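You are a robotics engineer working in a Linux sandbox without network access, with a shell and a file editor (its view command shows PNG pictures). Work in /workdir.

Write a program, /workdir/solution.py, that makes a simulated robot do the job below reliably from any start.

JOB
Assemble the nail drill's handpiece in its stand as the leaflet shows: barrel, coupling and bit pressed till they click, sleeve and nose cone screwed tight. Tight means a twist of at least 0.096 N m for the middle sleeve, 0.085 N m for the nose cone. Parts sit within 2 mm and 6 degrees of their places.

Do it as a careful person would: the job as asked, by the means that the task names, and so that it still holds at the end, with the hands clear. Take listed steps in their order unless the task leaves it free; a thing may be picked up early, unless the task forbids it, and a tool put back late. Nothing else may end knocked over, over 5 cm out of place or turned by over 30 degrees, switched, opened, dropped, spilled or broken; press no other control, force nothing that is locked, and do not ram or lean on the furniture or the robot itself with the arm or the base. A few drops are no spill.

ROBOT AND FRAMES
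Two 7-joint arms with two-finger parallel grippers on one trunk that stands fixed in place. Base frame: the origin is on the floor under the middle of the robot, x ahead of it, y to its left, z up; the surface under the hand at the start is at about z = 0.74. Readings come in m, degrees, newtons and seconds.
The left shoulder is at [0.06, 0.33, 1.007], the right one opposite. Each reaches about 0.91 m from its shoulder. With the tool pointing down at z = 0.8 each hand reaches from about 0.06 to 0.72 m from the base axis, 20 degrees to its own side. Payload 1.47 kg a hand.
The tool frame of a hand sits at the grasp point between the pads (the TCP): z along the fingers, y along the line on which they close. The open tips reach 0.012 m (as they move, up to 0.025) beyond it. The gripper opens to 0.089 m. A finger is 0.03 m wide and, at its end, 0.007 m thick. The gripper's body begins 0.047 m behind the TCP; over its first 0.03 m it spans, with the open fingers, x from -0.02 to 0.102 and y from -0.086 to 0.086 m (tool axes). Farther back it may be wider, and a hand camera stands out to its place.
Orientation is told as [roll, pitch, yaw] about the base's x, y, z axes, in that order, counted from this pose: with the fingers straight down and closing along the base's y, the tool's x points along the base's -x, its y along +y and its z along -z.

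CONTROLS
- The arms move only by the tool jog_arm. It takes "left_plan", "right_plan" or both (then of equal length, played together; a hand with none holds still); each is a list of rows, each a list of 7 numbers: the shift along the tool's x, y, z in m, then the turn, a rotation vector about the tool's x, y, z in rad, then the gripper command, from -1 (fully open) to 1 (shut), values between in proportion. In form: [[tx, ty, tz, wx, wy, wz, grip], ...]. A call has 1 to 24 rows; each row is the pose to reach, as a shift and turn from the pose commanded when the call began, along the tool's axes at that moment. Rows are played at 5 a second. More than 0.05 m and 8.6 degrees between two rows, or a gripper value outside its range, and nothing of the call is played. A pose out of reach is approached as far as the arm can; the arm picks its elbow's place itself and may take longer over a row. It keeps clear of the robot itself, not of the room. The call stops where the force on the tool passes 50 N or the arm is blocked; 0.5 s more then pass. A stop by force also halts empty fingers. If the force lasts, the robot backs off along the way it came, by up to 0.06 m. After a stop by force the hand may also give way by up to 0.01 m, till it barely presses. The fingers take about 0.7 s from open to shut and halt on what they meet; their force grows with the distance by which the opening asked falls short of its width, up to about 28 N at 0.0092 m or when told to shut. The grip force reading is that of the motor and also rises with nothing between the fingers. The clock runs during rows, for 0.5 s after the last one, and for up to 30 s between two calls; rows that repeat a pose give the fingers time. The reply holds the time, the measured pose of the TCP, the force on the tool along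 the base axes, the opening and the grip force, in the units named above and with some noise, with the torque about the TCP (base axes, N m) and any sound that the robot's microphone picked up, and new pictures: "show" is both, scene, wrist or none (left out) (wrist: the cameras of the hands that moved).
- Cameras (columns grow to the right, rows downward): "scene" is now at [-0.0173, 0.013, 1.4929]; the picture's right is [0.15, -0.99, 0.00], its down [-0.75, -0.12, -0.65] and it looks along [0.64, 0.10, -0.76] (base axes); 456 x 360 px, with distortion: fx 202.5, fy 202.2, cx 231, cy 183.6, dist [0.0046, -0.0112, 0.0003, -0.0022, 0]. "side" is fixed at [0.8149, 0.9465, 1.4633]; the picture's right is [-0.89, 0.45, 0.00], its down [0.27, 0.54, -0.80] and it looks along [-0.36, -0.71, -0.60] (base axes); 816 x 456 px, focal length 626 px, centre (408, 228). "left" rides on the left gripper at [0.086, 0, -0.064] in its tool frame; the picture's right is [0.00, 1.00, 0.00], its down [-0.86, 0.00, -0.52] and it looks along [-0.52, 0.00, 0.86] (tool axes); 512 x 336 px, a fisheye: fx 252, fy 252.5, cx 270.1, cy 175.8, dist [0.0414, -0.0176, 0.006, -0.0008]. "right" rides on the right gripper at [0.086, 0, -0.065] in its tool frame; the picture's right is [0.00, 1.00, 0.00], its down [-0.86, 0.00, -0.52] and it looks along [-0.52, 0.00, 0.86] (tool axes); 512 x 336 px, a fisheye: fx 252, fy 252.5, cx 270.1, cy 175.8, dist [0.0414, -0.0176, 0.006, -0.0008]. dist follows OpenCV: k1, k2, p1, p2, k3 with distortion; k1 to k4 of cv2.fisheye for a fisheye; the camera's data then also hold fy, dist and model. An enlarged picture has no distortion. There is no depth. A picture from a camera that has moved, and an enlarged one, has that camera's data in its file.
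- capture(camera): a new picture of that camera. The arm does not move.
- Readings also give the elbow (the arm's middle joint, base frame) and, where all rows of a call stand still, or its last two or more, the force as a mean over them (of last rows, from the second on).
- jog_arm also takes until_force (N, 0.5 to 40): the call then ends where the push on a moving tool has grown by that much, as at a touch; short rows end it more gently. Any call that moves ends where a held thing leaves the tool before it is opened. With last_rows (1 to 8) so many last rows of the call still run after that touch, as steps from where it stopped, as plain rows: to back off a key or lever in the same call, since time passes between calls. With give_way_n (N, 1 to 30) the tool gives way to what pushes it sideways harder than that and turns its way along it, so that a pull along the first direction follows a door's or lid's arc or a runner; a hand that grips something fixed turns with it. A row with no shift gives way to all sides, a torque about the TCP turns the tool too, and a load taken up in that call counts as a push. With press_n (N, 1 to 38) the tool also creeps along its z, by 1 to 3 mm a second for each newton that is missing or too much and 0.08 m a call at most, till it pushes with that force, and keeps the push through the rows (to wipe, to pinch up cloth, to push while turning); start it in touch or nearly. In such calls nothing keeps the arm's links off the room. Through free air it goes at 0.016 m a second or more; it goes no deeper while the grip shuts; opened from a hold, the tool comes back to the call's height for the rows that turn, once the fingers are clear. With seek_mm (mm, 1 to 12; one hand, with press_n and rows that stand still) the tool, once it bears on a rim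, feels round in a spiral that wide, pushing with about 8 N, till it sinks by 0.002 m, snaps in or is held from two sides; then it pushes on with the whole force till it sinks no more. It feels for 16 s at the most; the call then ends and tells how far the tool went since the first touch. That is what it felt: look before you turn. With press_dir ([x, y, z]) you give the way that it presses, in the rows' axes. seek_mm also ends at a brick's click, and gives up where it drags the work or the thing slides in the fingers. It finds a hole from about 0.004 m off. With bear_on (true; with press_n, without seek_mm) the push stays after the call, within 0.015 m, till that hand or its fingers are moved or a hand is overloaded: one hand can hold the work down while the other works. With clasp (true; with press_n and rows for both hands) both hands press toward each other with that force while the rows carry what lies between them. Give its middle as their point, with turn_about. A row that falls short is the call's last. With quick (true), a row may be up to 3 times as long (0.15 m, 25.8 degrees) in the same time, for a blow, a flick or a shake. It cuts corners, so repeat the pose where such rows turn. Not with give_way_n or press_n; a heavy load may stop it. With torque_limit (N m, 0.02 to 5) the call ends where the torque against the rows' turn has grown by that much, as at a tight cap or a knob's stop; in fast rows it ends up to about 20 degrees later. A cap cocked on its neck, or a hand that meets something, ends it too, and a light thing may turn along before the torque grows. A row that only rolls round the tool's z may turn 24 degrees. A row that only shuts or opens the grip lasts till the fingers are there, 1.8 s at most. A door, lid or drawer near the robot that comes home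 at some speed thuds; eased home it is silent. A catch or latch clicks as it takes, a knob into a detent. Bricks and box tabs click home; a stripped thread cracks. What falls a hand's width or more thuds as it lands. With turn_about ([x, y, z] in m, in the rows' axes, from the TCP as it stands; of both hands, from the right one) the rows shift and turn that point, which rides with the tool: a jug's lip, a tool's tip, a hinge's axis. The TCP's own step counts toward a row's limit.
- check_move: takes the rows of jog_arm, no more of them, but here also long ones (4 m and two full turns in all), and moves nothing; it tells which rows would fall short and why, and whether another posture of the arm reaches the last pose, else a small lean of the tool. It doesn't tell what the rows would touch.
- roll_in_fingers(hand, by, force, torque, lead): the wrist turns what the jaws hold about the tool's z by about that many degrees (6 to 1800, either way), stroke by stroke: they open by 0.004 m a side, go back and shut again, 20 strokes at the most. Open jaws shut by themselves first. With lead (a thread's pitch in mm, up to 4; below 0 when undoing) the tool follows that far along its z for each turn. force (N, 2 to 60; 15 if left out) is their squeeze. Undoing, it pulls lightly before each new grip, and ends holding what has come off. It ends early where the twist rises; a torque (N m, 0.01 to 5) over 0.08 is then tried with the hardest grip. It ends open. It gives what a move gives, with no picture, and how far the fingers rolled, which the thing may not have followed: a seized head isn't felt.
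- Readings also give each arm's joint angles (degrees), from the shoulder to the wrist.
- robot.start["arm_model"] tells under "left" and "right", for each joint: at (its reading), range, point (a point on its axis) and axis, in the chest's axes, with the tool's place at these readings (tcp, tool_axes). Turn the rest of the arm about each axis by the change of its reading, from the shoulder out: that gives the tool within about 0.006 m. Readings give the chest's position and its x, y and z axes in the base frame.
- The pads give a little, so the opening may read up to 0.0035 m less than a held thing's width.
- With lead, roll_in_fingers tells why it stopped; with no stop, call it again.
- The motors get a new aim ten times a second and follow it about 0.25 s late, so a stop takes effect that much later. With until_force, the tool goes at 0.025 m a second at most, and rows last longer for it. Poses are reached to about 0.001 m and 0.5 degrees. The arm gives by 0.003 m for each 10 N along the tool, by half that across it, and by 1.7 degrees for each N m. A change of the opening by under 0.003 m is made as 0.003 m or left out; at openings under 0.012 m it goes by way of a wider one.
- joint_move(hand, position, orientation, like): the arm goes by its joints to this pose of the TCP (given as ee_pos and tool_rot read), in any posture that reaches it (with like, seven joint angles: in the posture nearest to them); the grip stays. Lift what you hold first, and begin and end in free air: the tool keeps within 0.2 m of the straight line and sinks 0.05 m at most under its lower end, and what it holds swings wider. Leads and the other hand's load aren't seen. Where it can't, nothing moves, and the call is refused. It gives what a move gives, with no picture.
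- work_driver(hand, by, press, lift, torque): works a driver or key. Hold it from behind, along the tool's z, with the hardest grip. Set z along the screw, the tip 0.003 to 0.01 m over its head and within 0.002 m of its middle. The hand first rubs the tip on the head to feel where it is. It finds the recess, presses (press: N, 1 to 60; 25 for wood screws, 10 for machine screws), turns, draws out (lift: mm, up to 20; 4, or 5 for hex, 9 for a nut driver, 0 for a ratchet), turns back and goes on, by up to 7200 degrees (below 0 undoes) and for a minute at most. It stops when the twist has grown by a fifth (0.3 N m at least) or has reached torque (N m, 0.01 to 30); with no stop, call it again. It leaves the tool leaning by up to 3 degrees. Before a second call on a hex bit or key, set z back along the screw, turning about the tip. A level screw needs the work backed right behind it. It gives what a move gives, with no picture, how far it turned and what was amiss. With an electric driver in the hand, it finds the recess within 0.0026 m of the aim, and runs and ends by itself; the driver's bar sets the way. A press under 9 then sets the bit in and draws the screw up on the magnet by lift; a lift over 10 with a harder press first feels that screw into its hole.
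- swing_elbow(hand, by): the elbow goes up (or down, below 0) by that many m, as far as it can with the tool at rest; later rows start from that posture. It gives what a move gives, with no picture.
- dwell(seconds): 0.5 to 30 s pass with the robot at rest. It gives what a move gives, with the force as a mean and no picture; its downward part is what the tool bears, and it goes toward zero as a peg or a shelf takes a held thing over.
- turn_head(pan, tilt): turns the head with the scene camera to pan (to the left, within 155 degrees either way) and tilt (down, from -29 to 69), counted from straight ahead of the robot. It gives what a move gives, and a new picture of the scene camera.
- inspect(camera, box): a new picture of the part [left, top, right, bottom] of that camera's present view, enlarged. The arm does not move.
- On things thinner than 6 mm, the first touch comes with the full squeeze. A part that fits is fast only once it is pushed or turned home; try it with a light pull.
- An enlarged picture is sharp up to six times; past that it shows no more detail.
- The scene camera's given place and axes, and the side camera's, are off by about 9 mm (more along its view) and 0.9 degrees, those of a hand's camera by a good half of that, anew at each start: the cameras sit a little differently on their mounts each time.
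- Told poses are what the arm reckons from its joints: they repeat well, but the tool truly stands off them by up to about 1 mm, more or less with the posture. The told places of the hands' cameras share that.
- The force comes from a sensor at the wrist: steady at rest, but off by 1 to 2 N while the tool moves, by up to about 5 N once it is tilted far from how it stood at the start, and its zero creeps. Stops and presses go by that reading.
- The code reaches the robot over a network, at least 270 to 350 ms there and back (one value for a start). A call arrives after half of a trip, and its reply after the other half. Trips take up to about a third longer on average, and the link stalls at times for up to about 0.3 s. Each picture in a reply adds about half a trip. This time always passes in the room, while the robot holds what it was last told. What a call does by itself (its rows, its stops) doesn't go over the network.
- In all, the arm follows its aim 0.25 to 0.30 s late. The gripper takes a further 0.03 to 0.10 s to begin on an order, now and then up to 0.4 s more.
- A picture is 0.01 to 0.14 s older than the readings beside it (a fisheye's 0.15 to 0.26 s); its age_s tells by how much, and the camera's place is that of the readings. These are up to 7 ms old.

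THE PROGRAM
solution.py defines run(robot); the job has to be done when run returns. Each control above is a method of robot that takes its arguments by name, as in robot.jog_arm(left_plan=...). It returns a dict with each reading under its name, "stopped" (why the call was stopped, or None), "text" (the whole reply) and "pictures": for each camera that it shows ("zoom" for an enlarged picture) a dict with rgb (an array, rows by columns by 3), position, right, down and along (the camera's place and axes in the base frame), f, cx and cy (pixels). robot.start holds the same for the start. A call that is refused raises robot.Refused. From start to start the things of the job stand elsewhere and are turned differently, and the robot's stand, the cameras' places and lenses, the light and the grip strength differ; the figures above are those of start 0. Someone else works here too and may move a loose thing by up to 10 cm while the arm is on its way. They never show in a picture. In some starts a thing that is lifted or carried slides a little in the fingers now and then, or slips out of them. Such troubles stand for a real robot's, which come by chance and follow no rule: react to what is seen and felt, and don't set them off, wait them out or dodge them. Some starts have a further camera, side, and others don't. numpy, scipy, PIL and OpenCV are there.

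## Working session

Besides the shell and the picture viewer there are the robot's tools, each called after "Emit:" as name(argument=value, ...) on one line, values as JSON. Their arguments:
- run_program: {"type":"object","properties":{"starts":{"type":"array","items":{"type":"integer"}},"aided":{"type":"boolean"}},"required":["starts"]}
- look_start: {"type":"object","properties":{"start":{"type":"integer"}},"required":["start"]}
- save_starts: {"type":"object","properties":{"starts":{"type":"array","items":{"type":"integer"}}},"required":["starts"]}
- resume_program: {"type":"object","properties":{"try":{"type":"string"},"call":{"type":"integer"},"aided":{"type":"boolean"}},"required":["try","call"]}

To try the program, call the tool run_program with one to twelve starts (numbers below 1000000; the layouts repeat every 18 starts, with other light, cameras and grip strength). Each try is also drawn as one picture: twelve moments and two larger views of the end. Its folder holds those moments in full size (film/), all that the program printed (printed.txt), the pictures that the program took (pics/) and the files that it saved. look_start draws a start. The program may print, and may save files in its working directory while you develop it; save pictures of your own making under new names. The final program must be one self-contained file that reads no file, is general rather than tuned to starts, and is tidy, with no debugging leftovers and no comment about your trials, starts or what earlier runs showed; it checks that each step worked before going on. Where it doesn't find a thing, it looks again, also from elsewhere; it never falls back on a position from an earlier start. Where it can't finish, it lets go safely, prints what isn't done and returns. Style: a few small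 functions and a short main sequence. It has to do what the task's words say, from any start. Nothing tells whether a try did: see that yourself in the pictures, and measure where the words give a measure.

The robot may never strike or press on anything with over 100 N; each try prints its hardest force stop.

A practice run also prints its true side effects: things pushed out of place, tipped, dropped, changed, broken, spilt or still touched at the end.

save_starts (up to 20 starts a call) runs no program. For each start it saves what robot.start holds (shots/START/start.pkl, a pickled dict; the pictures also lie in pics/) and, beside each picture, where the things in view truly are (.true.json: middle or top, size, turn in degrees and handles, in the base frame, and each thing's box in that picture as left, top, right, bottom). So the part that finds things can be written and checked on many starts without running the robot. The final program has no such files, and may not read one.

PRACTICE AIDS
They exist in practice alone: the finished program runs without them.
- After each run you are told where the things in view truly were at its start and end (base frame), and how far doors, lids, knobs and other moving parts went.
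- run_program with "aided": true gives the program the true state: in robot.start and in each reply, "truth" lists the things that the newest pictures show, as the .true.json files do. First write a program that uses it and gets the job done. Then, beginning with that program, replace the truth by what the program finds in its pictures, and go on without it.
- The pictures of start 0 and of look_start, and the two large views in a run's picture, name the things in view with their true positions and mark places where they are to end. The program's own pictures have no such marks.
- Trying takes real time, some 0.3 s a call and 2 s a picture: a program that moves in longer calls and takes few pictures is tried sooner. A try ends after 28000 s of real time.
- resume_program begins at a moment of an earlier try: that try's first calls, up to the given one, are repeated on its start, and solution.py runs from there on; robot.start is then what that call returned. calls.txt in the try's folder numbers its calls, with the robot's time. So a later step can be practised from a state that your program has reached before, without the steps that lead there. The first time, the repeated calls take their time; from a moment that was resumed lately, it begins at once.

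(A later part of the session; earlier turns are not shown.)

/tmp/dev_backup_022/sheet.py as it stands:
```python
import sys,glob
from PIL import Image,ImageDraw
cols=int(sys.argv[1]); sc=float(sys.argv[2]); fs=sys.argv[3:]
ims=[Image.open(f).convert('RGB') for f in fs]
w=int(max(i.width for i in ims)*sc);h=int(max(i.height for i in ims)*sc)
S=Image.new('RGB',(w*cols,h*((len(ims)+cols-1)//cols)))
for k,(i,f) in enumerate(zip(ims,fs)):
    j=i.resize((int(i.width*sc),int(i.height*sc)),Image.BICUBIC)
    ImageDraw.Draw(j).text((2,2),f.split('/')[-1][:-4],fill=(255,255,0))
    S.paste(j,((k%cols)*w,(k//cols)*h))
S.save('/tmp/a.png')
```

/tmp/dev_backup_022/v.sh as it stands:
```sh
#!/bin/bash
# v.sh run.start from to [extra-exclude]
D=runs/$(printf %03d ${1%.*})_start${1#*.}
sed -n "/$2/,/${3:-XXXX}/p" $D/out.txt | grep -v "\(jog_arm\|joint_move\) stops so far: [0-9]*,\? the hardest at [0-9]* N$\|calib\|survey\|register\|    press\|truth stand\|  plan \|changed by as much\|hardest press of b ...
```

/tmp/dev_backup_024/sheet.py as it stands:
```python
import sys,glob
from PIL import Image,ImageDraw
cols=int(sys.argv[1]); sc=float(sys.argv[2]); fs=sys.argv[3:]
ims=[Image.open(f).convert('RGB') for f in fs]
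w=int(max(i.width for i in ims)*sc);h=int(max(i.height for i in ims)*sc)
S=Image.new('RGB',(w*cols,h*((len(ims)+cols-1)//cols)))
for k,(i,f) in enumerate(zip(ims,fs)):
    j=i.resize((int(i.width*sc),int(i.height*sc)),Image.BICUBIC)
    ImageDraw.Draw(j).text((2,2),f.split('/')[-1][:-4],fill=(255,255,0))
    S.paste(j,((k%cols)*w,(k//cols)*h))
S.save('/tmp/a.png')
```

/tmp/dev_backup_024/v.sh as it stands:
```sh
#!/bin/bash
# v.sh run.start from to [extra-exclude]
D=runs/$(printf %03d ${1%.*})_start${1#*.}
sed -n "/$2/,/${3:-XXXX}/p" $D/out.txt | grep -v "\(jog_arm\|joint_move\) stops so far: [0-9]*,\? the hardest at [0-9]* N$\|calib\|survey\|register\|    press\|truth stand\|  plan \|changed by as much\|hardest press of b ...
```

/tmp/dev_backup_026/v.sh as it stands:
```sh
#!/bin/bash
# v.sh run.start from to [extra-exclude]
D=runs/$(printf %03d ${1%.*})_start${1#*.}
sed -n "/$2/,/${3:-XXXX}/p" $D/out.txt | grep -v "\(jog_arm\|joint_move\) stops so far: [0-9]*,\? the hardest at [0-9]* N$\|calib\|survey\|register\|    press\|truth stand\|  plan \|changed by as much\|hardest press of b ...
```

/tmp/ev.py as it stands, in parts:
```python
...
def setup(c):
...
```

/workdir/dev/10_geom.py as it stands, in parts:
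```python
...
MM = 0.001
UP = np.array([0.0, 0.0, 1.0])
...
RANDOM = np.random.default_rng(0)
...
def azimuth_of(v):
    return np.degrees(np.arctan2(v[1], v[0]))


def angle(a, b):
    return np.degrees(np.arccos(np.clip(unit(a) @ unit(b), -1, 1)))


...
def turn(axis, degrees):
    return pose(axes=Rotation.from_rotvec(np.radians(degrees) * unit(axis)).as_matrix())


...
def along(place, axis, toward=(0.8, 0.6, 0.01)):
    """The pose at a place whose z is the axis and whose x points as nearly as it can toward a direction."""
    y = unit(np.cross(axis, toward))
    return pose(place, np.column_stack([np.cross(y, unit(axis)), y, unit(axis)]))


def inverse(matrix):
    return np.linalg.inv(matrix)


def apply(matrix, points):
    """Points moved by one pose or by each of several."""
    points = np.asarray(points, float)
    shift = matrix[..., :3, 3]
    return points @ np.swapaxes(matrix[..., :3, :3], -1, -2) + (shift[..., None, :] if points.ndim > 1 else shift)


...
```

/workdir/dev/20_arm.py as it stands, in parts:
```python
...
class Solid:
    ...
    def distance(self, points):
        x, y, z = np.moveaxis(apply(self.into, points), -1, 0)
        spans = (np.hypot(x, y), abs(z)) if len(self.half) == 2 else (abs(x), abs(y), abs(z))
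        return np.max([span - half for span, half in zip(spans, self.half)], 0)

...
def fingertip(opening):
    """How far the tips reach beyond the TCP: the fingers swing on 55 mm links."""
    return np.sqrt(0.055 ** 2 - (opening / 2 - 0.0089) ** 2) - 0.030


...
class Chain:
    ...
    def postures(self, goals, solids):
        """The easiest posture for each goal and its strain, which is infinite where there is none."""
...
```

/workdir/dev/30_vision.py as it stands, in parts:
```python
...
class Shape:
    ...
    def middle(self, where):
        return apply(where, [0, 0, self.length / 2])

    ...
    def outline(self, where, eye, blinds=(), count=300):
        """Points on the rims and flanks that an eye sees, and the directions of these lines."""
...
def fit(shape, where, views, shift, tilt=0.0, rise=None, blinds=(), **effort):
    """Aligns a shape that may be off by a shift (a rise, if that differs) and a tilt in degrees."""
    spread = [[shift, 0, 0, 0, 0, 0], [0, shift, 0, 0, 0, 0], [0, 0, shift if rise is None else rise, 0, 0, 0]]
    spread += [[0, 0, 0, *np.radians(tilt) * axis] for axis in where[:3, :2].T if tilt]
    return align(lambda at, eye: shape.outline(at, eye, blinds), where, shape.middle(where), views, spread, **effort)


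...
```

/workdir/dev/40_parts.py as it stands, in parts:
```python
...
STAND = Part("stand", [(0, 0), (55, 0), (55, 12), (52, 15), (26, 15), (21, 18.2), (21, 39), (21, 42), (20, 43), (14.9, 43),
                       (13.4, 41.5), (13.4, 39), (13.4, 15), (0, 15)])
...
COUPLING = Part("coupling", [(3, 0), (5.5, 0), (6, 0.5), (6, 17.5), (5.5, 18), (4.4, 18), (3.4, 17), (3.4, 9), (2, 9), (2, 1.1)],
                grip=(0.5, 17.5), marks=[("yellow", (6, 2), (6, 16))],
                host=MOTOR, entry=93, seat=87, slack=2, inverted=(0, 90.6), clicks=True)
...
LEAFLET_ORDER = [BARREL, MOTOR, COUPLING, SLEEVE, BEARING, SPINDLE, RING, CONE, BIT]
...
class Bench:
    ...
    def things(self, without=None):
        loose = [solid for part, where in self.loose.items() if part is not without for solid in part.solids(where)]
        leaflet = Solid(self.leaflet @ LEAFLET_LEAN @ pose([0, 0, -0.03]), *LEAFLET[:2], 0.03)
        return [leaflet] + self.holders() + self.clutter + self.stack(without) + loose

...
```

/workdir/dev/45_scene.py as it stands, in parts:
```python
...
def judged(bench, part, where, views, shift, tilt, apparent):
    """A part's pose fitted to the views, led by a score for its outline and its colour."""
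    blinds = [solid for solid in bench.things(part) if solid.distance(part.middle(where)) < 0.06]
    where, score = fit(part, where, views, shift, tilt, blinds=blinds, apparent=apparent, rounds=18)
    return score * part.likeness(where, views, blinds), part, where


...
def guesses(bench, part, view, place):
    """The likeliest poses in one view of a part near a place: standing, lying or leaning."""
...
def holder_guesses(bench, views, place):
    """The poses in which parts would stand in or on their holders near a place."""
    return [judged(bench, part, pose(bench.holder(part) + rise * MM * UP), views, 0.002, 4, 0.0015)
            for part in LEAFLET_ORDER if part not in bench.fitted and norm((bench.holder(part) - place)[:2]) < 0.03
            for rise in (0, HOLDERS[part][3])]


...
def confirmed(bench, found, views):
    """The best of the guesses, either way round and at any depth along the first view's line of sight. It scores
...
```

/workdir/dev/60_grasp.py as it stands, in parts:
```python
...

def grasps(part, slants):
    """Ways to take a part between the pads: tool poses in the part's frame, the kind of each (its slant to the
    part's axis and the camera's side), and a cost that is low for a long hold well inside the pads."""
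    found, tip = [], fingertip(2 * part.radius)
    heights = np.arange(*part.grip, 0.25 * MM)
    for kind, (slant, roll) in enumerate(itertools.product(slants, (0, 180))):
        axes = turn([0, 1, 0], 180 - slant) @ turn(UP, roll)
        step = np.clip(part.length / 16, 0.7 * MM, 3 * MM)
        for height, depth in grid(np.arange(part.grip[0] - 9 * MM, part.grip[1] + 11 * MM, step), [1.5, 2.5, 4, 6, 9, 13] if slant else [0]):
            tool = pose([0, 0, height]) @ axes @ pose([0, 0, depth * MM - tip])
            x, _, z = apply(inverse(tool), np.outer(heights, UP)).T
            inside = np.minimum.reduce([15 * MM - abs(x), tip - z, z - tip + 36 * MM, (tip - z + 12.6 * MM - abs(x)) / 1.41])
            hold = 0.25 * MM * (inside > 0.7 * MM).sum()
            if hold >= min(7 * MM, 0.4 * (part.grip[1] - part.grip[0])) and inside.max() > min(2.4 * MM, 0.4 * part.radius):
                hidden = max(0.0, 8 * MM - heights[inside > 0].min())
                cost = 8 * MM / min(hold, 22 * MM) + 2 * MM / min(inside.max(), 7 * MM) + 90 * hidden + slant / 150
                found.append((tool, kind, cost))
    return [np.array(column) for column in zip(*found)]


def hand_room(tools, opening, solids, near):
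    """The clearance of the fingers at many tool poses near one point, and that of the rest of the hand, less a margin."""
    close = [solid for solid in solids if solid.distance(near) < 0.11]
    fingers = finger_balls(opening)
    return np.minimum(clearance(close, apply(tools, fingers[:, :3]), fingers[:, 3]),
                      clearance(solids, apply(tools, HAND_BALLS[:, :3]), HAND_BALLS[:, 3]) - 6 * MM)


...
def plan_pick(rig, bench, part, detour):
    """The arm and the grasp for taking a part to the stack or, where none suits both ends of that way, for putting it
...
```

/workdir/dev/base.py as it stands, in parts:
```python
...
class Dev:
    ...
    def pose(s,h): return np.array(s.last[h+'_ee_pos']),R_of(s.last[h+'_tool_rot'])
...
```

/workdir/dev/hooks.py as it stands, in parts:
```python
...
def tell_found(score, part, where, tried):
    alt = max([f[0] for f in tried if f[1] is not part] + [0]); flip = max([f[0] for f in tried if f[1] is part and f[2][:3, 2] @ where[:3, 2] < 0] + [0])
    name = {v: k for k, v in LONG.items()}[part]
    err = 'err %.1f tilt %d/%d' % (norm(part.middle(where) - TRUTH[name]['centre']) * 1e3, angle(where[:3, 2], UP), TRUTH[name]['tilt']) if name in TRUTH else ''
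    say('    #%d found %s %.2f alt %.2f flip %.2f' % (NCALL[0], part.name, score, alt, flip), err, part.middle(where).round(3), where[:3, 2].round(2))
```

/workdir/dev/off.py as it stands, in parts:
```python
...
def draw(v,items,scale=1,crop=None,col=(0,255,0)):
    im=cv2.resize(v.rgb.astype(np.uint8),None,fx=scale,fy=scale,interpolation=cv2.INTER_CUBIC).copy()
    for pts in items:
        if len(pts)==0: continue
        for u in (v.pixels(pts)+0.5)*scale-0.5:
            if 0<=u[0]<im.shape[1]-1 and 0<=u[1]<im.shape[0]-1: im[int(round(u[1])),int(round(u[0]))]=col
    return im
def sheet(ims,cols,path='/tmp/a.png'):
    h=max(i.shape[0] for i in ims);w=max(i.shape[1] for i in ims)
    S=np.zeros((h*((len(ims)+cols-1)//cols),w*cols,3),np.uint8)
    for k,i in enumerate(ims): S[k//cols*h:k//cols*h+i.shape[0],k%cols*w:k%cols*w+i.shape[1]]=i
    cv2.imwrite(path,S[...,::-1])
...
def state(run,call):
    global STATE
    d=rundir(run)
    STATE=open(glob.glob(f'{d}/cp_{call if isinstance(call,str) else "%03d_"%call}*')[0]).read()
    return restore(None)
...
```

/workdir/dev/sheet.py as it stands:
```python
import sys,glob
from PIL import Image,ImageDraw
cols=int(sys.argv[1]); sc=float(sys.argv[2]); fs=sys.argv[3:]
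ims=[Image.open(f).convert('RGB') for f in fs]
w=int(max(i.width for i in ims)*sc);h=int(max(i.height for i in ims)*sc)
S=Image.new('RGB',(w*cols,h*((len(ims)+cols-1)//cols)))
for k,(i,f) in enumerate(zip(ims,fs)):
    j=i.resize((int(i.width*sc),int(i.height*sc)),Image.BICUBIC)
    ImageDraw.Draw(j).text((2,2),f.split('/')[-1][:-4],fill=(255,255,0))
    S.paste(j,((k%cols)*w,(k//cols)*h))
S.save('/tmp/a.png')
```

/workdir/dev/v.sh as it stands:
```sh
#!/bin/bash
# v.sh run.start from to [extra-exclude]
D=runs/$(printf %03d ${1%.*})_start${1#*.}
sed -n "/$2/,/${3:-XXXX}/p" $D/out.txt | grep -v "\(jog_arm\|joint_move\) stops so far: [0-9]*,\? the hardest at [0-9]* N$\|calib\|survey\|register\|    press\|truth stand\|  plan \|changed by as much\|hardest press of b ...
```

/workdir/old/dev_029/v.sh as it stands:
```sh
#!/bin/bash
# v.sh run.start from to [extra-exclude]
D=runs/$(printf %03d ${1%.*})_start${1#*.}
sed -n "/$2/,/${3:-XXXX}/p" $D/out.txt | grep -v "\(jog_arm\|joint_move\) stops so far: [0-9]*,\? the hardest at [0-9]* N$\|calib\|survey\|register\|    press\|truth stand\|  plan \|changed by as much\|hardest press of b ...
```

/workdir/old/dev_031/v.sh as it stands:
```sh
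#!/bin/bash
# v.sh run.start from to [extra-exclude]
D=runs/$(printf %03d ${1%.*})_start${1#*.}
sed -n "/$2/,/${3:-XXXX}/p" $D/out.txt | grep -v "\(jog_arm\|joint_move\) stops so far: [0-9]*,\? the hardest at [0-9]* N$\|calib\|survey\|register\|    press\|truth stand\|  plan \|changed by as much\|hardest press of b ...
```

View /tmp/a.png

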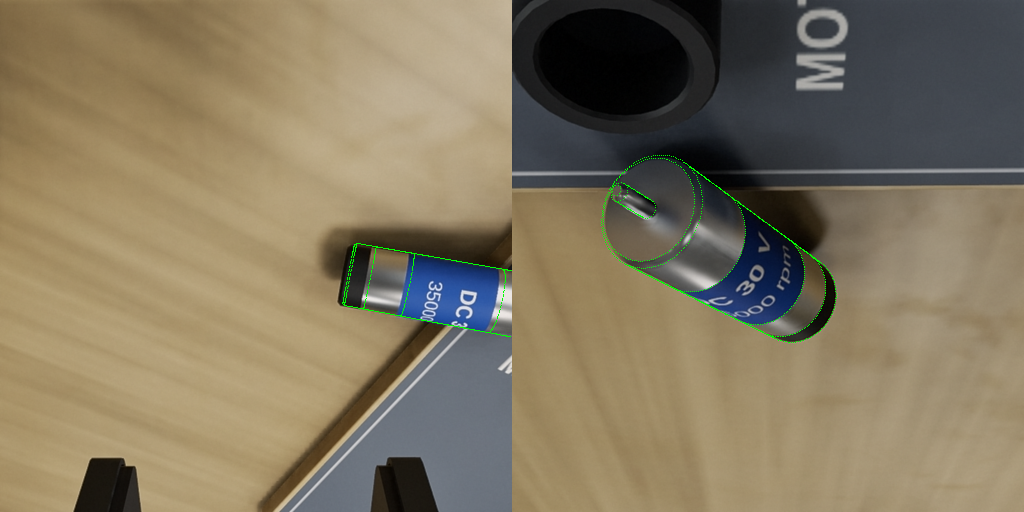

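```bash
cd /workdir && grep -n "coupling\|plan \|TROUBLE\|grasp " runs/031_start74/out.txt | grep -v truth | cut -c1-150 | sed -n 1,60p; cat /tmp/plans.py
```

```text
22: 296   examine left [0.7039, 0.0177, 0.7585] coupling 0.5223
23: 315     #71 found coupling 0.47 alt 0.18 flip 0.43 err 0.6 tilt 0/0 [0.705, 0.021, 0.749] [0.0, -0.01, 1.0]
49: 933   plan left 0 6.1029
50: 934   plan right 0 inf
51: 934   grasp left 0.035 [[0.155, -0.973, -0.174], [-0.003, 0.02, 0.06]] direct
53: 958   at grasp [0.6196, 0.3851, -0.2256] [0.5, -0.4, -0.5] None
87:1194   plan left 0 3.1893
88:1196   plan right 0 3.9069
89:1196   grasp left 0.028 [[-0.0, 0.0, -1.0], [0.0, 0.0, 0.074]] direct
91:1223   at grasp [0.2185, -0.0949, 0.4455] [0.1, 0.2, -0.4] None
105:1342   plan left 0 inf
106:1345   plan right 0 inf
107:1345   plan left 6 inf
108:1346   plan right 6 inf
109:1347   plan left 8 inf
110:1348   plan right 8 inf
111:1349   plan left 10 inf
112:1350   plan right 10 inf
113:1350 TROUBLE no way was found to take the coupling
115:1382   examine left [0.7054, 0.0211, 0.7555] coupling 0.528
116:1401     #253 found coupling 0.41 alt 0.18 flip 0.37 err 0.8 tilt 0/0 [0.706, 0.021, 0.749] [0.0, 0.01, 1.0]
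117:1404   plan left 0 inf
118:1407   plan right 0 inf
119:1407   plan left 6 inf
120:1408   plan right 6 inf
121:1409   plan left 8 inf
122:1410   plan right 8 inf
123:1411   plan left 10 inf
124:1412   plan right 10 inf
125:1412 TROUBLE no way was found to take the coupling
138:1589   examine left [0.7058, 0.0211, 0.7555] coupling 0.457
139:1611     #300 found coupling 0.42 alt 0.13 flip 0.38 err 0.6 tilt 1/0 [0.705, 0.021, 0.749] [0.02, 0.01, 1.0]
140:1615   plan left 0 6.8991
141:1618   plan right 0 inf
142:1618   grasp left 0.021 [[0.0, 0.0, -1.0], [0.0, 0.0, 0.034]] direct
144:1642   at grasp [0.2791, 0.043, -0.8594] [0.3, -0.2, 0.1] None
181:1911 == checkpoint 358 done coupling t 902.4
182:1913   plan left 0 5.0512
183:1916   plan right 0 inf
184:1916   grasp left 0.036 [[-0.021, -1.0, 0.0], [0.0, 0.022, 0.028]] direct
186:1944   at grasp [0.3497, 0.5093, 0.6435] [0.2, 0.0, -0.1] None
215:2392   plan left 0 7.0016
216:2393   plan right 0 6.169
217:2393   grasp right 0.023 [[0.0, -0.0, -1.0], [0.0, 0.0, 0.028]] direct
219:2411   at grasp [0.1588, -0.4782, -0.0294] [-0.3, 0.0, -0.9] None
261:2621   plan left 0 3.2521
262:2625   plan right 0 2.9279
263:2625   grasp right 0.02 [[0.122, 0.007, -0.993], [-0.003, -0.0, 0.067]] direct
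265:2641   at grasp [-0.2117, 0.5017, -0.45] [0.1, 0.0, 0.1] None
279:2742   plan left 0 3.4918
280:2745   plan right 0 3.4936
281:2745   grasp left 0.034 [[-0.037, -0.116, -0.993], [0.0, 0.001, 0.032]] direct
283:2771   at grasp [-0.4077, 0.1319, -0.0016] [-0.6, -0.9, -0.5] None
297:2868   plan left 0 3.7702
298:2871   plan right 0 3.8133
299:2871   grasp left 0.034 [[-0.012, -0.121, -0.993], [0.0, 0.003, 0.032]] direct
301:2900   at grasp [0.2359, 0.5038, -0.2739] [-0.1, -0.8, -0.7] None
330:3368   plan left 0 2.9399
331:3371   plan right 0 2.8544
332:3371   grasp right 0.0154 [[-0.243, 0.09, -0.966], [0.006, -0.002, 0.046]] direct
exec(open('/tmp/r12.py').read().split("if __name__")[0])
OUT=[]
def say(*a): OUT.append(a)
for run in sys.argv[1:]:
    rig,bench,_=state(run,'*searched'); print(run,bench.stand[:3,3])
    for k,part in enumerate(LEAFLET_ORDER):
        bench.fitted={STAND:0,**{p:p.seat for p in LEAFLET_ORDER[:k]}}
        for p in LEAFLET_ORDER[:k]: bench.loose.pop(p,None)
        if part not in bench.loose: print('  missing',part.name); continue
        where=bench.loose[part]; OUT.clear(); t0=time.time()
        try:
            arm,(tool,opening),docks=plan_pick(rig,bench,part,6)
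            rel=inverse(where)@tool
            s='%s slant %d off %.1f open %.0f %s'%(arm.name,angle(rel[:3,2],-UP),apply(inverse(tool),part.middle(where))[1]*1e3,(opening-part.width)*1e3,'direct' if docks is None else 'staged')
        except Trouble as t: s=str(t)
        bench.fitted[part]=part.seat; bench.loose.pop(part,None)
        g=''
        if part.snug or part.tight:
            op=part.width+9*MM if part.tight else 0
            options=grid(range(0,360,30),LEANS)
            goals=np.array([tips_at(bench.on_axis(bench.top()+0.03),*o,op) for o in options])
            g=[a.chain.postures(goals,bench.solids())[1].reshape(-1,3).min(0).round(1).tolist() for a in rig.arms]
        print('  %-13s'%part.name,[round(float(a[-1]),1) for a in OUT],s,'%.0fs'%(time.time()-t0),g)
```

```bash
cd /workdir && cat > /tmp/c74.py <<'EOF'
exec(open('/tmp/r12.py').read().split("if __name__")[0])
rig,bench,_=state('31.74','*done_motor')
part=COUPLING; where=bench.loose[part]
print('stand',bench.stand[:3,3],'leaflet',bench.leaflet[:3,3],azimuth_of(bench.leaflet[:3,0]),'board',bench.board[:3,3],azimuth_of(bench.board[:3,0]),'table',bench.table)
print('where',where[:3,3],'in board',apply(inverse(bench.board),where[:3,3]),'in leaflet',apply(inverse(bench.leaflet),where[:3,3]))
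solids=bench.solids(without=part)
for slants in ([0],[7],[15],[30],[45]):
  rel,kinds,costs=grasps(part,slants)
  for az in range(0,360,10):
    tools=along(where[:3,3],where[:3,2],UP+[0.01,0,0])@turn(UP,az)@rel
    rooms=hand_room(tools,part.width+4*MM,solids,where[:3,3]); b=rooms.argmax()
    if az%30==0:
      print(slants,az,'room %.1f'%(rooms[b]*1e3),'tcp',tools[b][:3,3],'z',tools[b][:3,2].round(2),[ (a.chain.postures(tools[b][None],solids)[1].round(1),a.chain.postures((tools[b]@pose([0,0,-0.06]))[None],solids)[1].round(1)) for a in rig.arms])
EOF
python3 /tmp/c74.py 2>&1 | sed 's/array//g' | cut -c1-150; ls runs/031_start74/d_3[01]*
```

```text
stand [ 0.6024 -0.0002  0.7525] leaflet [0.7468 0.0931 0.7405] -0.014272188684290777 board [ 0.5929 -0.0002  0.7495] 0.046802174206178035 table 0.7405
where [0.7053 0.0211 0.7406] in board [ 0.1124  0.0213 -0.009 ] in leaflet [-0.0415 -0.072   0.    ]
[0] 0 room -7.8 tcp [0.7054 0.0209 0.775 ] z [-0.    0.01 -1.  ] [(([1.6]), ([2.5])), (([inf]), ([inf]))]
[0] 30 room 0.4 tcp [0.7054 0.0209 0.775 ] z [-0.    0.01 -1.  ] [(([1.3]), ([2.2])), (([inf]), ([inf]))]
[0] 60 room 0.4 tcp [0.7054 0.0209 0.775 ] z [-0.    0.01 -1.  ] [(([1.1]), ([2.1])), (([inf]), ([inf]))]
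[0] 90 room 0.4 tcp [0.7054 0.0209 0.775 ] z [-0.    0.01 -1.  ] [(([1.]), ([2.])), (([inf]), ([inf]))]
[0] 120 room 0.4 tcp [0.7054 0.0209 0.775 ] z [-0.    0.01 -1.  ] [(([inf]), ([inf])), (([inf]), ([inf]))]
[0] 150 room -19.1 tcp [0.7054 0.021  0.7716] z [-0.    0.01 -1.  ] [(([1.9]), ([2.7])), (([inf]), ([inf]))]
[0] 180 room -7.8 tcp [0.7054 0.0209 0.775 ] z [-0.    0.01 -1.  ] [(([1.6]), ([2.5])), (([inf]), ([inf]))]
[0] 210 room 0.4 tcp [0.7054 0.0209 0.775 ] z [-0.    0.01 -1.  ] [(([1.3]), ([2.2])), (([inf]), ([inf]))]
[0] 240 room 0.4 tcp [0.7054 0.0209 0.775 ] z [-0.    0.01 -1.  ] [(([1.5]), ([2.5])), (([inf]), ([inf]))]
[0] 270 room 0.4 tcp [0.7054 0.0209 0.775 ] z [-0.    0.01 -1.  ] [(([1.8]), ([2.7])), (([inf]), ([inf]))]
[0] 300 room 0.4 tcp [0.7054 0.0209 0.775 ] z [-0.    0.01 -1.  ] [(([inf]), ([inf])), (([inf]), ([inf]))]
[0] 330 room -19.1 tcp [0.7054 0.021  0.7716] z [-0.    0.01 -1.  ] [(([1.9]), ([2.7])), (([inf]), ([inf]))]
[7] 0 room -0.8 tcp [0.7037 0.0199 0.7749] z [ 0.1   0.07 -0.99] [(([0.7]), ([0.6])), (([0.6]), ([0.5]))]
[7] 30 room -0.9 tcp [0.7045 0.0192 0.7749] z [ 0.06  0.11 -0.99] [(([1.2]), ([2.])), (([1.4]), ([1.3]))]
[7] 60 room -0.9 tcp [0.7054 0.019  0.7749] z [-0.    0.13 -0.99] [(([inf]), ([inf])), (([2.3]), ([2.4]))]
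[7] 90 room 0.5 tcp [0.7064 0.0193 0.7749] z [-0.06  0.11 -0.99] [(([inf]), ([inf])), (([inf]), ([inf]))]
[7] 120 room 1.1 tcp [0.7071 0.02   0.7749] z [-0.11  0.06 -0.99] [(([inf]), ([inf])), (([inf]), ([inf]))]
[7] 150 room -9.8 tcp [0.7082 0.021  0.7711] z [-0.12  0.   -0.99] [(([inf]), ([inf])), (([inf]), ([inf]))]
[7] 180 room -1.5 tcp [0.7078 0.0224 0.7745] z [-0.1  -0.06 -0.99] [(([inf]), ([inf])), (([inf]), ([inf]))]
[7] 210 room 0.5 tcp [0.7063 0.0226 0.7749] z [-0.06 -0.1  -0.99] [(([1.7]), ([3.1])), (([inf]), ([inf]))]
[7] 240 room -0.8 tcp [0.7053 0.0229 0.7749] z [ 0.   -0.12 -0.99] [(([1.]), ([1.])), (([inf]), ([inf]))]
[7] 270 room -0.8 tcp [0.7043 0.0226 0.7749] z [ 0.06 -0.1  -0.99] [(([1.2]), ([1.1])), (([inf]), ([inf]))]
[7] 300 room -0.9 tcp [0.7037 0.0219 0.7749] z [ 0.11 -0.05 -0.99] [(([1.8]), ([1.9])), (([1.7]), ([1.6]))]
[7] 330 room -9.9 tcp [0.7025 0.0208 0.7745] z [ 0.12  0.01 -0.99] [(([0.4]), ([0.4])), (([0.6]), ([0.6]))]
[15] 0 room -1.6 tcp [0.7027 0.0193 0.7751] z [ 0.22  0.14 -0.97] [(([0.6]), ([0.5])), (([0.3]), ([0.2]))]
[15] 30 room -1.6 tcp [0.7039 0.0182 0.7751] z [ 0.12  0.23 -0.96] [(([1.4]), ([2.3])), (([1.1]), ([1.]))]
[15] 60 room -1.7 tcp [0.7055 0.0178 0.7751] z [-0.01  0.26 -0.96] [(([inf]), ([inf])), (([1.]), ([0.9]))]
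[15] 90 room 0.6 tcp [0.7075 0.0174 0.7744] z [-0.14  0.23 -0.96] [(([inf]), ([inf])), (([inf]), ([inf]))]
[15] 120 room 1.8 tcp [0.709  0.019  0.7744] z [-0.23  0.13 -0.97] [(([inf]), ([inf])), (([inf]), ([inf]))]
[15] 150 room 1.1 tcp [0.7114 0.0211 0.7738] z [-0.26 -0.   -0.97] [(([inf]), ([inf])), (([inf]), ([inf]))]
[15] 180 room 1.7 tcp [0.7089 0.0231 0.7745] z [-0.22 -0.13 -0.97] [(([inf]), ([inf])), (([inf]), ([inf]))]
[15] 210 room 0.6 tcp [0.7073 0.0246 0.7745] z [-0.12 -0.22 -0.97] [(([3.2]), ([inf])), (([inf]), ([inf]))]
[15] 240 room -1.6 tcp [0.7053 0.024  0.7751] z [ 0.01 -0.25 -0.97] [(([0.8]), ([0.7])), (([inf]), ([inf]))]
[15] 270 room -1.6 tcp [0.7037 0.0236 0.7751] z [ 0.14 -0.21 -0.97] [(([1.]), ([0.9])), (([inf]), ([inf]))]
[15] 300 room -1.7 tcp [0.7027 0.0224 0.7751] z [ 0.23 -0.12 -0.97] [(([1.7]), ([1.6])), (([1.]), ([0.9]))]
[15] 330 room 0.2 tcp [0.7023 0.0208 0.7751] z [ 0.26  0.01 -0.97] [(([0.3]), ([0.3])), (([0.4]), ([0.3]))]
[30] 0 room -9.2 tcp [0.7003 0.0178 0.775 ] z [ 0.42  0.27 -0.86] [(([0.7]), ([0.6])), (([0.3]), ([0.2]))]
[30] 30 room -2.3 tcp [0.7026 0.0157 0.775 ] z [ 0.24  0.45 -0.86] [(([3.8]), ([inf])), (([0.4]), ([0.3]))]
[30] 60 room -2.3 tcp [0.7057 0.0105 0.7726] z [-0.02  0.5  -0.86] [(([inf]), ([inf])), (([0.8]), ([0.7]))]
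[30] 90 room 1.0 tcp [0.7109 0.0121 0.7726] z [-0.26  0.43 -0.86] [(([inf]), ([inf])), (([inf]), ([inf]))]
[30] 120 room -13.6 tcp [0.7106 0.0181 0.775 ] z [-0.44  0.24 -0.86] [(([inf]), ([inf])), (([inf]), ([inf]))]
[30] 150 room -23.2 tcp [0.7113 0.0211 0.775 ] z [-0.5  -0.01 -0.87] [(([inf]), ([inf])), (([inf]), ([inf]))]
[30] 180 room -10.9 tcp [0.7104 0.0241 0.775 ] z [-0.43 -0.26 -0.87] [(([inf]), ([inf])), (([inf]), ([inf]))]
[30] 210 room 0.9 tcp [0.7103 0.0302 0.7727] z [-0.24 -0.44 -0.87] [(([inf]), ([inf])), (([inf]), ([inf]))]
[30] 240 room -2.2 tcp [0.7052 0.0269 0.7751] z [ 0.02 -0.49 -0.87] [(([0.6]), ([0.5])), (([inf]), ([inf]))]
[30] 270 room -2.3 tcp [0.7022 0.026  0.7751] z [ 0.26 -0.42 -0.87] [(([0.8]), ([0.7])), (([inf]), ([inf]))]
[30] 300 room -0.9 tcp [0.7001 0.0238 0.775 ] z [ 0.44 -0.23 -0.87] [(([0.3]), ([0.2])), (([0.8]), ([0.7]))]
[30] 330 room -15.5 tcp [0.6994 0.0208 0.7649] z [ 0.5   0.02 -0.87] [(([0.5]), ([0.5])), (([0.5]), ([0.5]))]
[45] 0 room -28.5 tcp [0.6982 0.0165 0.7765] z [ 0.6   0.38 -0.71] [(([1.]), ([1.])), (([1.7]), ([0.5]))]
[45] 30 room -1.5 tcp [0.7014 0.0135 0.7765] z [ 0.33  0.63 -0.7 ] [(([inf]), ([inf])), (([0.9]), ([0.9]))]
[45] 60 room 0.3 tcp [0.7056 0.0125 0.7765] z [-0.02  0.71 -0.7 ] [(([inf]), ([inf])), (([0.9]), ([0.8]))]
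[45] 90 room -10.3 tcp [0.7098 0.0138 0.7765] z [-0.37  0.61 -0.7 ] [(([inf]), ([inf])), (([inf]), ([inf]))]
[45] 120 room -57.8 tcp [0.7128 0.0169 0.7765] z [-0.62  0.34 -0.7 ] [(([inf]), ([inf])), (([inf]), ([inf]))]
[45] 150 room -75.5 tcp [0.7219 0.0215 0.7655] z [-0.71 -0.02 -0.71] [(([inf]), ([inf])), (([inf]), ([inf]))]
[45] 180 room -52.4 tcp [0.7125 0.0254 0.7765] z [-0.6  -0.37 -0.71] [(([inf]), ([inf])), (([inf]), ([inf]))]
[45] 210 room -5.8 tcp [0.7094 0.0284 0.7765] z [-0.33 -0.62 -0.71] [(([inf]), ([inf])), (([inf]), ([inf]))]
[45] 240 room 0.3 tcp [0.7051 0.0294 0.7766] z [ 0.02 -0.7  -0.71] [(([0.8]), ([0.8])), (([inf]), ([inf]))]
[45] 270 room 0.3 tcp [0.7009 0.0281 0.7766] z [ 0.37 -0.6  -0.71] [(([0.9]), ([1.])), (([inf]), ([inf]))]
[45] 300 room -5.7 tcp [0.6954 0.0263 0.7737] z [ 0.62 -0.33 -0.71] [(([0.5]), ([0.5])), (([1.5]), ([1.]))]
[45] 330 room -29.7 tcp [0.6969 0.0207 0.7765] z [ 0.71  0.03 -0.71] [(([1.3]), ([1.4])), (([inf]), ([1.3]))]
runs/031_start74/d_303_pick_coupling.jpg
runs/031_start74/d_319_insert_coupling.jpg
```

```bash
cd /workdir && cat > /tmp/plans2.py <<'EOF'
exec(open('/tmp/r12.py').read().split("if __name__")[0])
def say(*a): pass
src=open('/workdir/dev/60_grasp.py').read()
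src=src[src.index('def grasps'):src.index('def hand_room')]
for run in sys.argv[1:]:
    rig,bench,_=state(run,'*searched'); print(run)
    for k,part in enumerate(LEAFLET_ORDER):
        bench.fitted={STAND:0,**{p:p.seat for p in LEAFLET_ORDER[:k]}}
        for p in LEAFLET_ORDER[:k]: bench.loose.pop(p,None)
        if part not in bench.loose: print('  missing',part.name); continue
        where=bench.loose[part]; out=[]
        for lim in ('7','5'):
            exec(src.replace('min(7 * MM, 0.4','min(%s * MM, 0.4'%lim)); RANDOM=np.random.default_rng(0); bench.loose[part]=where
            try:
                arm,(tool,opening),docks=plan_pick(rig,bench,part,6)
                rel=inverse(where)@tool
                out.append('%s sl %d tip %.1f %s'%(arm.name,angle(rel[:3,2],-UP),apply(rel,[0,0,fingertip(part.width)])[2]*1e3,'direct' if docks is None else 'staged'))
            except Trouble as t: out.append('none')
        if out[0]!=out[1]: print('  %-13s'%part.name,out,flush=True)
EOF
(python3 /tmp/plans2.py 31.74 31.73 31.77 31.83 > /tmp/p0.txt & python3 /tmp/plans2.py 31.81 31.85 31.88 31.76 > /tmp/p1.txt; wait; cat /tmp/p0.txt /tmp/p1.txt)
```

```text
31.74
  coupling      ['none', 'left sl 0 tip 11.8 direct']
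  spindle       ['right sl 6 tip 42.5 direct', 'right sl 7 tip 42.5 direct']
31.73
  lock ring     ['right sl 14 tip 8.3 direct', 'right sl 6 tip 6.8 direct']
31.77
31.83
  lock ring     ['right sl 15 tip 8.3 direct', 'right sl 7 tip 6.8 direct']
31.81
  bit           ['right sl 7 tip 19.5 direct', 'right sl 29 tip 25.0 direct']
31.85
31.88
31.76
```

```bash
cd /workdir && W=140 dev/v.sh 31.85 "done middle" "done bearing" | head -50; echo; W=140 dev/v.sh 31.77 "done bearing" "done spindle" | head -20; echo;  W=140 dev/v.sh 31.73 "done coupling" "done middle" | head -16
```

```text
== checkpoint 362 done middle sleeve t 919.6
grasp left 0.023 [[-0.0 0.0 -1.0] [0.0 -0.0 0.028]] direct
last look 0.500 [-0.070 -0.210 0.024] 0.405
at grasp [1.148 0.234 -0.257] [0.8 0.0 1.0] None
closed 0.014 28.1 [0.9 0.2 0.9]
lifted 0.014 [0.7 -0.1 0.5]
held [0.322 2.478 -0.069] tilt 1.057 score [0.28 0.27 0.28 0.28] off [0.717 2.812]
poised [-0.258 0.259 135.0] [0.4 0.2 0.9]
lowered to [-0.158 0.059 133.1] [0.5 0.2 1.4]
truth bearing [0.69 0.124 0.889] yaw -65.0 tilt 1 [0.885 0.894]
wiggled to [-0.162 0.732 132.9] [-0.3 0.0 4.3]
truth bearing [0.69 0.124 0.889] yaw -65.0 tilt 2 [0.885 0.893]
lowered to [1.273 0.228 132.5] [-1.7 0.8 15.2]
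truth bearing [0.691 0.124 0.889] yaw -66.0 tilt 2 [0.884 0.893]
measured [-0.824 0.852 132.8] tilt 0.516 0.362
truth bearing [0.691 0.125 0.888] yaw -68.0 tilt 13 [0.882 0.893]
over left [-0.634 -1.834 -1.444] 13.0 0.420 -11.9 [210.0 0.0]
TROUBLE the bearing sits askew
truth bearing [0.691 0.125 0.888] yaw -68.0 tilt 13 [0.882 0.893]
grasp left 0.023 [[0.498 0.85 -0.174] [-0.009 -0.016 0.021]] direct
last look 0.303 [-0.477 -0.646 0.275] 0.477
at grasp [0.475 -0.613 0.153] [0.4 0.8 -0.7] None
closed 0.014 28.1 [1.4 1.1 2.0]
lifted 0.014 [0.4 1.0 -0.7]
held [0.620 1.037 0.695] tilt 2.695 score [0.34 0.35 0.24 0.35] off [1.255 0.668]
poised [-0.070 0.017 135.5] [0.5 1.0 1.3]
lowered to [0.425 -0.286 132.2] [0.6 0.9 1.9]
truth bearing [0.691 0.125 0.889] yaw 172.0 tilt 0 [0.884 0.893]
wiggled to [0.163 0.084 131.8] [1.6 0.8 4.6]
truth bearing [0.69 0.126 0.888] yaw 172.0 tilt 0 [0.884 0.892]
lowered to [2.008 -0.678 130.5] [0.1 1.8 14.1]
truth bearing [0.692 0.125 0.887] yaw 171.0 tilt 3 [0.883 0.892]
measured [0.295 -0.127 131.5] tilt 2.842 0.465
truth bearing [0.69 0.125 0.887] yaw 171.0 tilt 3 [0.883 0.892]
over left [-0.463 -0.961 -0.186] 3.769 0.479 -11.4 [210.0 0.0]
off centre [-0.296 -0.377] 0.530
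released [6.439 -2.195 28.2] [1.289 -0.966 17.6]
measured [-0.035 0.421 131.5] tilt 7.475 0.504
truth bearing [0.691 0.126 0.886] yaw 171.0 tilt 0 [0.882 0.89]
== checkpoint 479 done bearing t 1138.2

== checkpoint 425 done bearing t 1011.4
grasp left 0.02 [[-0.188 0.982 0.0] [0.004 -0.021 0.056]] direct
last look 0.406 [-1.082 -1.422 0.325] 0.899
at grasp [-0.639 0.208 -0.177] [-0.4 0.4 0.2] None
closed 0.0 22.5 [-0.3 0.5 0.1]
TROUBLE the fingers missed the spindle
truth spindle [0.643 -0.164 0.777] yaw -90.0 tilt 0 [0.749 0.805]
examine left [0.690 0.159 0.764] spindle 0.257
#441 found spindle 0.00 alt 0.09 flip 0.12 err 310.5 tilt 89/0 [0.696 0.142 0.772] [0.0 -1.0 0.01]
examine left [0.615 0.103 0.758] spindle 0.163
#449 found nose cone 0.13 alt 0.08 flip 0.10 err 275.5 tilt 109/0 [0.613 0.103 0.768] [-0.15 0.93 -0.34]
examine left [0.534 0.153 0.758] nose cone 0.170
#457 found spindle 0.00 alt 0.08 flip 0.12 err 303.7 tilt 90/0 [0.498 0.102 0.758] [0.0 -1.0 -0.0]
examine left [0.534 0.174 0.758] spindle 0.165
#463 found nose cone 0.20 alt 0.13 flip 0.15 err 364.4 tilt 127/0 [0.528 0.193 0.765] [0.8 -0.0 -0.61]
examine right [0.504 -0.052 0.758] nose cone 0.200
#478 found nose cone 0.10 alt 0.08 flip 0.07 err 129.0 tilt 57/0 [0.496 -0.065 0.774] [-0.84 0.01 0.54]
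examine right [0.642 -0.164 0.764] spindle 0.534
#497 found spindle 0.54 alt 0.17 flip 0.13 err 0.9 tilt 0/0 [0.643 -0.164 0.778] [0.0 -0.0 1.0]
grasp right 0.02 [[0.117 -0.033 -0.993] [-0.003 0.001 0.067]] direct

== checkpoint 319 done coupling t 749.4
grasp right 0.036 [[-0.472 0.726 -0.5] [0.011 -0.016 0.036]] direct
last look 0.024 [-0.936 2.041 -0.024] 1.451
TROUBLE the middle sleeve is not where it was
truth middle sleeve [0.568 -0.023 0.763] yaw -104.0 tilt 90 [0.744 0.781]
examine left [0.609 0.056 0.765] spindle 0.135
examine right [0.537 -0.013 0.759] middle sleeve 0.484
#339 found middle sleeve 0.46 alt 0.12 flip 0.15 err 0.9 tilt 89/90 [0.568 -0.023 0.764] [-0.97 0.25 0.0]
grasp right 0.036 [[-0.013 0.866 -0.5] [0.0 -0.018 0.032]] direct
last look 0.544 [-0.238 0.560 -0.345] 0.157
at grasp [-1.301 0.460 0.497] [-1.0 0.9 0.3] None
closed 0.026 28.0 [-0.8 0.9 0.5]
lifted 0.026 [-1.0 0.7 -0.3]
held [0.077 0.159 0.167] tilt 1.023 score [0.34 0.34 0.34 0.34] off [-0.352 -0.285]
poised [-0.393 -0.334 106.9] [-0.4 -1.7 -0.3]
lowered to [-0.164 -0.282 71.2] [0.0 -1.8 0.6]
```

```bash
cd /workdir && sed -i 's/min(7 \* MM, 0.4/min(5 * MM, 0.4/' dev/60_grasp.py && grep -n "found spindle" runs/031_start77/out.txt | cut -c1-150; rm -f /tmp/a.png; python3 dev/sheet.py 2 0.9 runs/031_start77/d_4[23][0-9]_pick*
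```

```text
39: 716     #115 found spindle 0.35 alt 0.15 flip 0.23 err 327.8 tilt 93/0 [0.691, 0.16, 0.756] [-0.01, 1.0, -0.06]
234:2433     #441 found spindle 0.00 alt 0.09 flip 0.12 err 310.5 tilt 89/0 [0.696, 0.142, 0.772] [0.0, -1.0, 0.01]
239:2498     #457 found spindle 0.00 alt 0.08 flip 0.12 err 303.7 tilt 90/0 [0.498, 0.102, 0.758] [0.0, -1.0, -0.0]
253:2622     #497 found spindle 0.54 alt 0.17 flip 0.13 err 0.9 tilt 0/0 [0.643, -0.164, 0.778] [0.0, -0.0, 1.0]
```

View /tmp/a.png

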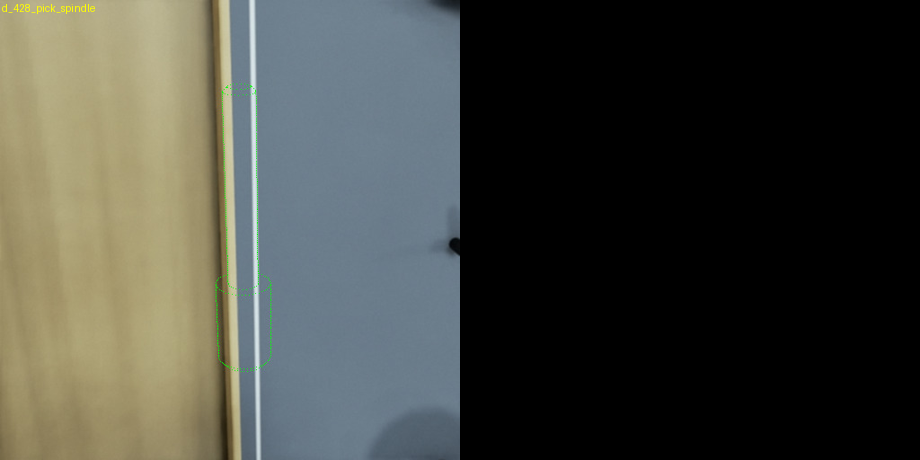

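```bash
cd /workdir && cat > /tmp/c77.py <<'EOF'
exec(open('/tmp/ev.py').read())
def say(*a): print(*a,flush=True)
for i,c in enumerate(C):
    if c['run']=='31.77' and 108<c['n']<115:
        for rep in range(3):
            bench,views=setup(c); place=c['place']
            found=[g for p in LEAFLET_ORDER if p not in bench.fitted for g in guesses(bench,p,views[0],place)]
            r=confirmed(bench,found+holder_guesses(bench,views,place),views); tell_found(*r,confirmed.tried)
            s,part,where=r
            for share in (-0.8,-0.4,0,0.4,0.8):
                w=where@pose(share*part.length*UP)
                print(share,[ (round(fit(part,w,views,sh,t,apparent=ap,rounds=18)[1],2),round(judged(bench,part,w,views,sh,t,ap)[0],2)) for sh,t,ap in ((0.0003,0.5,0.0005),(0.0007,2,0.0005),(0.002,3,0.001))])
EOF
python3 /tmp/c77.py
```

```text
    #126 found spindle 0.35 alt 0.15 flip 0.23 err 327.1 tilt 93/0 [0.69  0.159 0.755] [-0.01  1.   -0.07]
-0.8 [(0.22, np.float64(0.11)), (0.23, np.float64(0.11)), (0.23, np.float64(0.11))]
-0.4 [(0.33, np.float64(0.26)), (0.35, np.float64(0.26)), (0.35, np.float64(0.26))]
0 [(0.16, 0.41), (0.18, 0.49), (0.22, 0.51)]
0.4 [(0.06, np.float64(0.06)), (0.11, np.float64(0.08)), (0.11, np.float64(0.08))]
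0.8 [(0.22, np.float64(0.12)), (0.23, np.float64(0.12)), (0.25, np.float64(0.13))]
    #126 found spindle 0.36 alt 0.15 flip 0.23 err 327.2 tilt 94/0 [0.691 0.159 0.755] [-0.01  1.   -0.08]
-0.8 [(0.23, np.float64(0.11)), (0.23, np.float64(0.1)), (0.23, np.float64(0.11))]
-0.4 [(0.34, np.float64(0.27)), (0.35, np.float64(0.26)), (0.36, np.float64(0.27))]
0 [(0.16, 0.4), (0.19, 0.45), (0.24, 0.54)]
0.4 [(0.06, np.float64(0.05)), (0.11, np.float64(0.08)), (0.11, np.float64(0.08))]
0.8 [(0.22, np.float64(0.07)), (0.23, np.float64(0.12)), (0.25, np.float64(0.12))]
    #126 found spindle 0.41 alt 0.15 flip 0.24 err 326.7 tilt 95/0 [0.691 0.158 0.757] [-0.03  0.99 -0.1 ]
-0.8 [(0.22, np.float64(0.1)), (0.22, np.float64(0.1)), (0.24, np.float64(0.11))]
-0.4 [(0.37, np.float64(0.27)), (0.37, np.float64(0.27)), (0.43, np.float64(0.25))]
0 [(0.19, 0.5), (0.21, 0.54), (0.25, 0.59)]
0.4 [(0.06, np.float64(0.05)), (0.06, np.float64(0.05)), (0.1, np.float64(0.08))]
0.8 [(0.11, np.float64(0.06)), (0.23, np.float64(0.12)), (0.24, np.float64(0.12))]
```

```bash
cd /workdir && cat > /tmp/c77.py <<'EOF'
exec(open('/tmp/ev.py').read())
def say(*a): print(*a,flush=True)
for i,c in enumerate(C):
    if c['run']=='31.77' and 108<c['n']<115:
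            bench,views=setup(c); place=c['place']
            found=[g for p in LEAFLET_ORDER if p not in bench.fitted for g in guesses(bench,p,views[0],place)]
            r=confirmed(bench,found+holder_guesses(bench,views,place),views); tell_found(*r,confirmed.tried)
            s,part,where=r
            blinds=[solid for solid in bench.things(part) if solid.distance(part.middle(where)) < 0.06]
            print([(b.where[:3,3],b.half,b.distance(part.middle(where))) for b in blinds]); print([v.eye for v in views], bench.leaflet[:3,3])
            print([(len(part.outline(where,v.eye)[0]),len(part.outline(where,v.eye,blinds)[0])) for v in views])
            sheet([draw(v,[r[1].outline(r[2],v.eye,count=900)[0]]) for v in views],2)
EOF
rm -f /tmp/a.png; python3 /tmp/c77.py
```

```text
    #126 found spindle 0.35 alt 0.15 flip 0.23 err 327.1 tilt 93/0 [0.69  0.159 0.755] [-0.01  1.   -0.07]
[(array([0.6422, 0.1654, 0.7528]), (0.0014, 0.0035), np.float64(0.04731385239333712)), (array([0.6423, 0.1004, 0.7528]), (0.0182, 0.0035), np.float64(0.05741892082131971)), (array([0.691 , 0.175 , 0.7628]), (np.float64(0.0135), np.float64(0.02)), np.float64(0.0037852660795546066)), (array([0.6594, 0.1653, 0.7627]), (np.float64(0.009800000000000001), np.float64(0.013000000000000001)), np.float64(0.014705277209672307))]
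[array([0.7443, 0.2875, 0.935 ]), array([0.5378, 0.1375, 0.8692])] [0.7557 0.0111 0.7403]
[(459, 213), (452, 194)]
```

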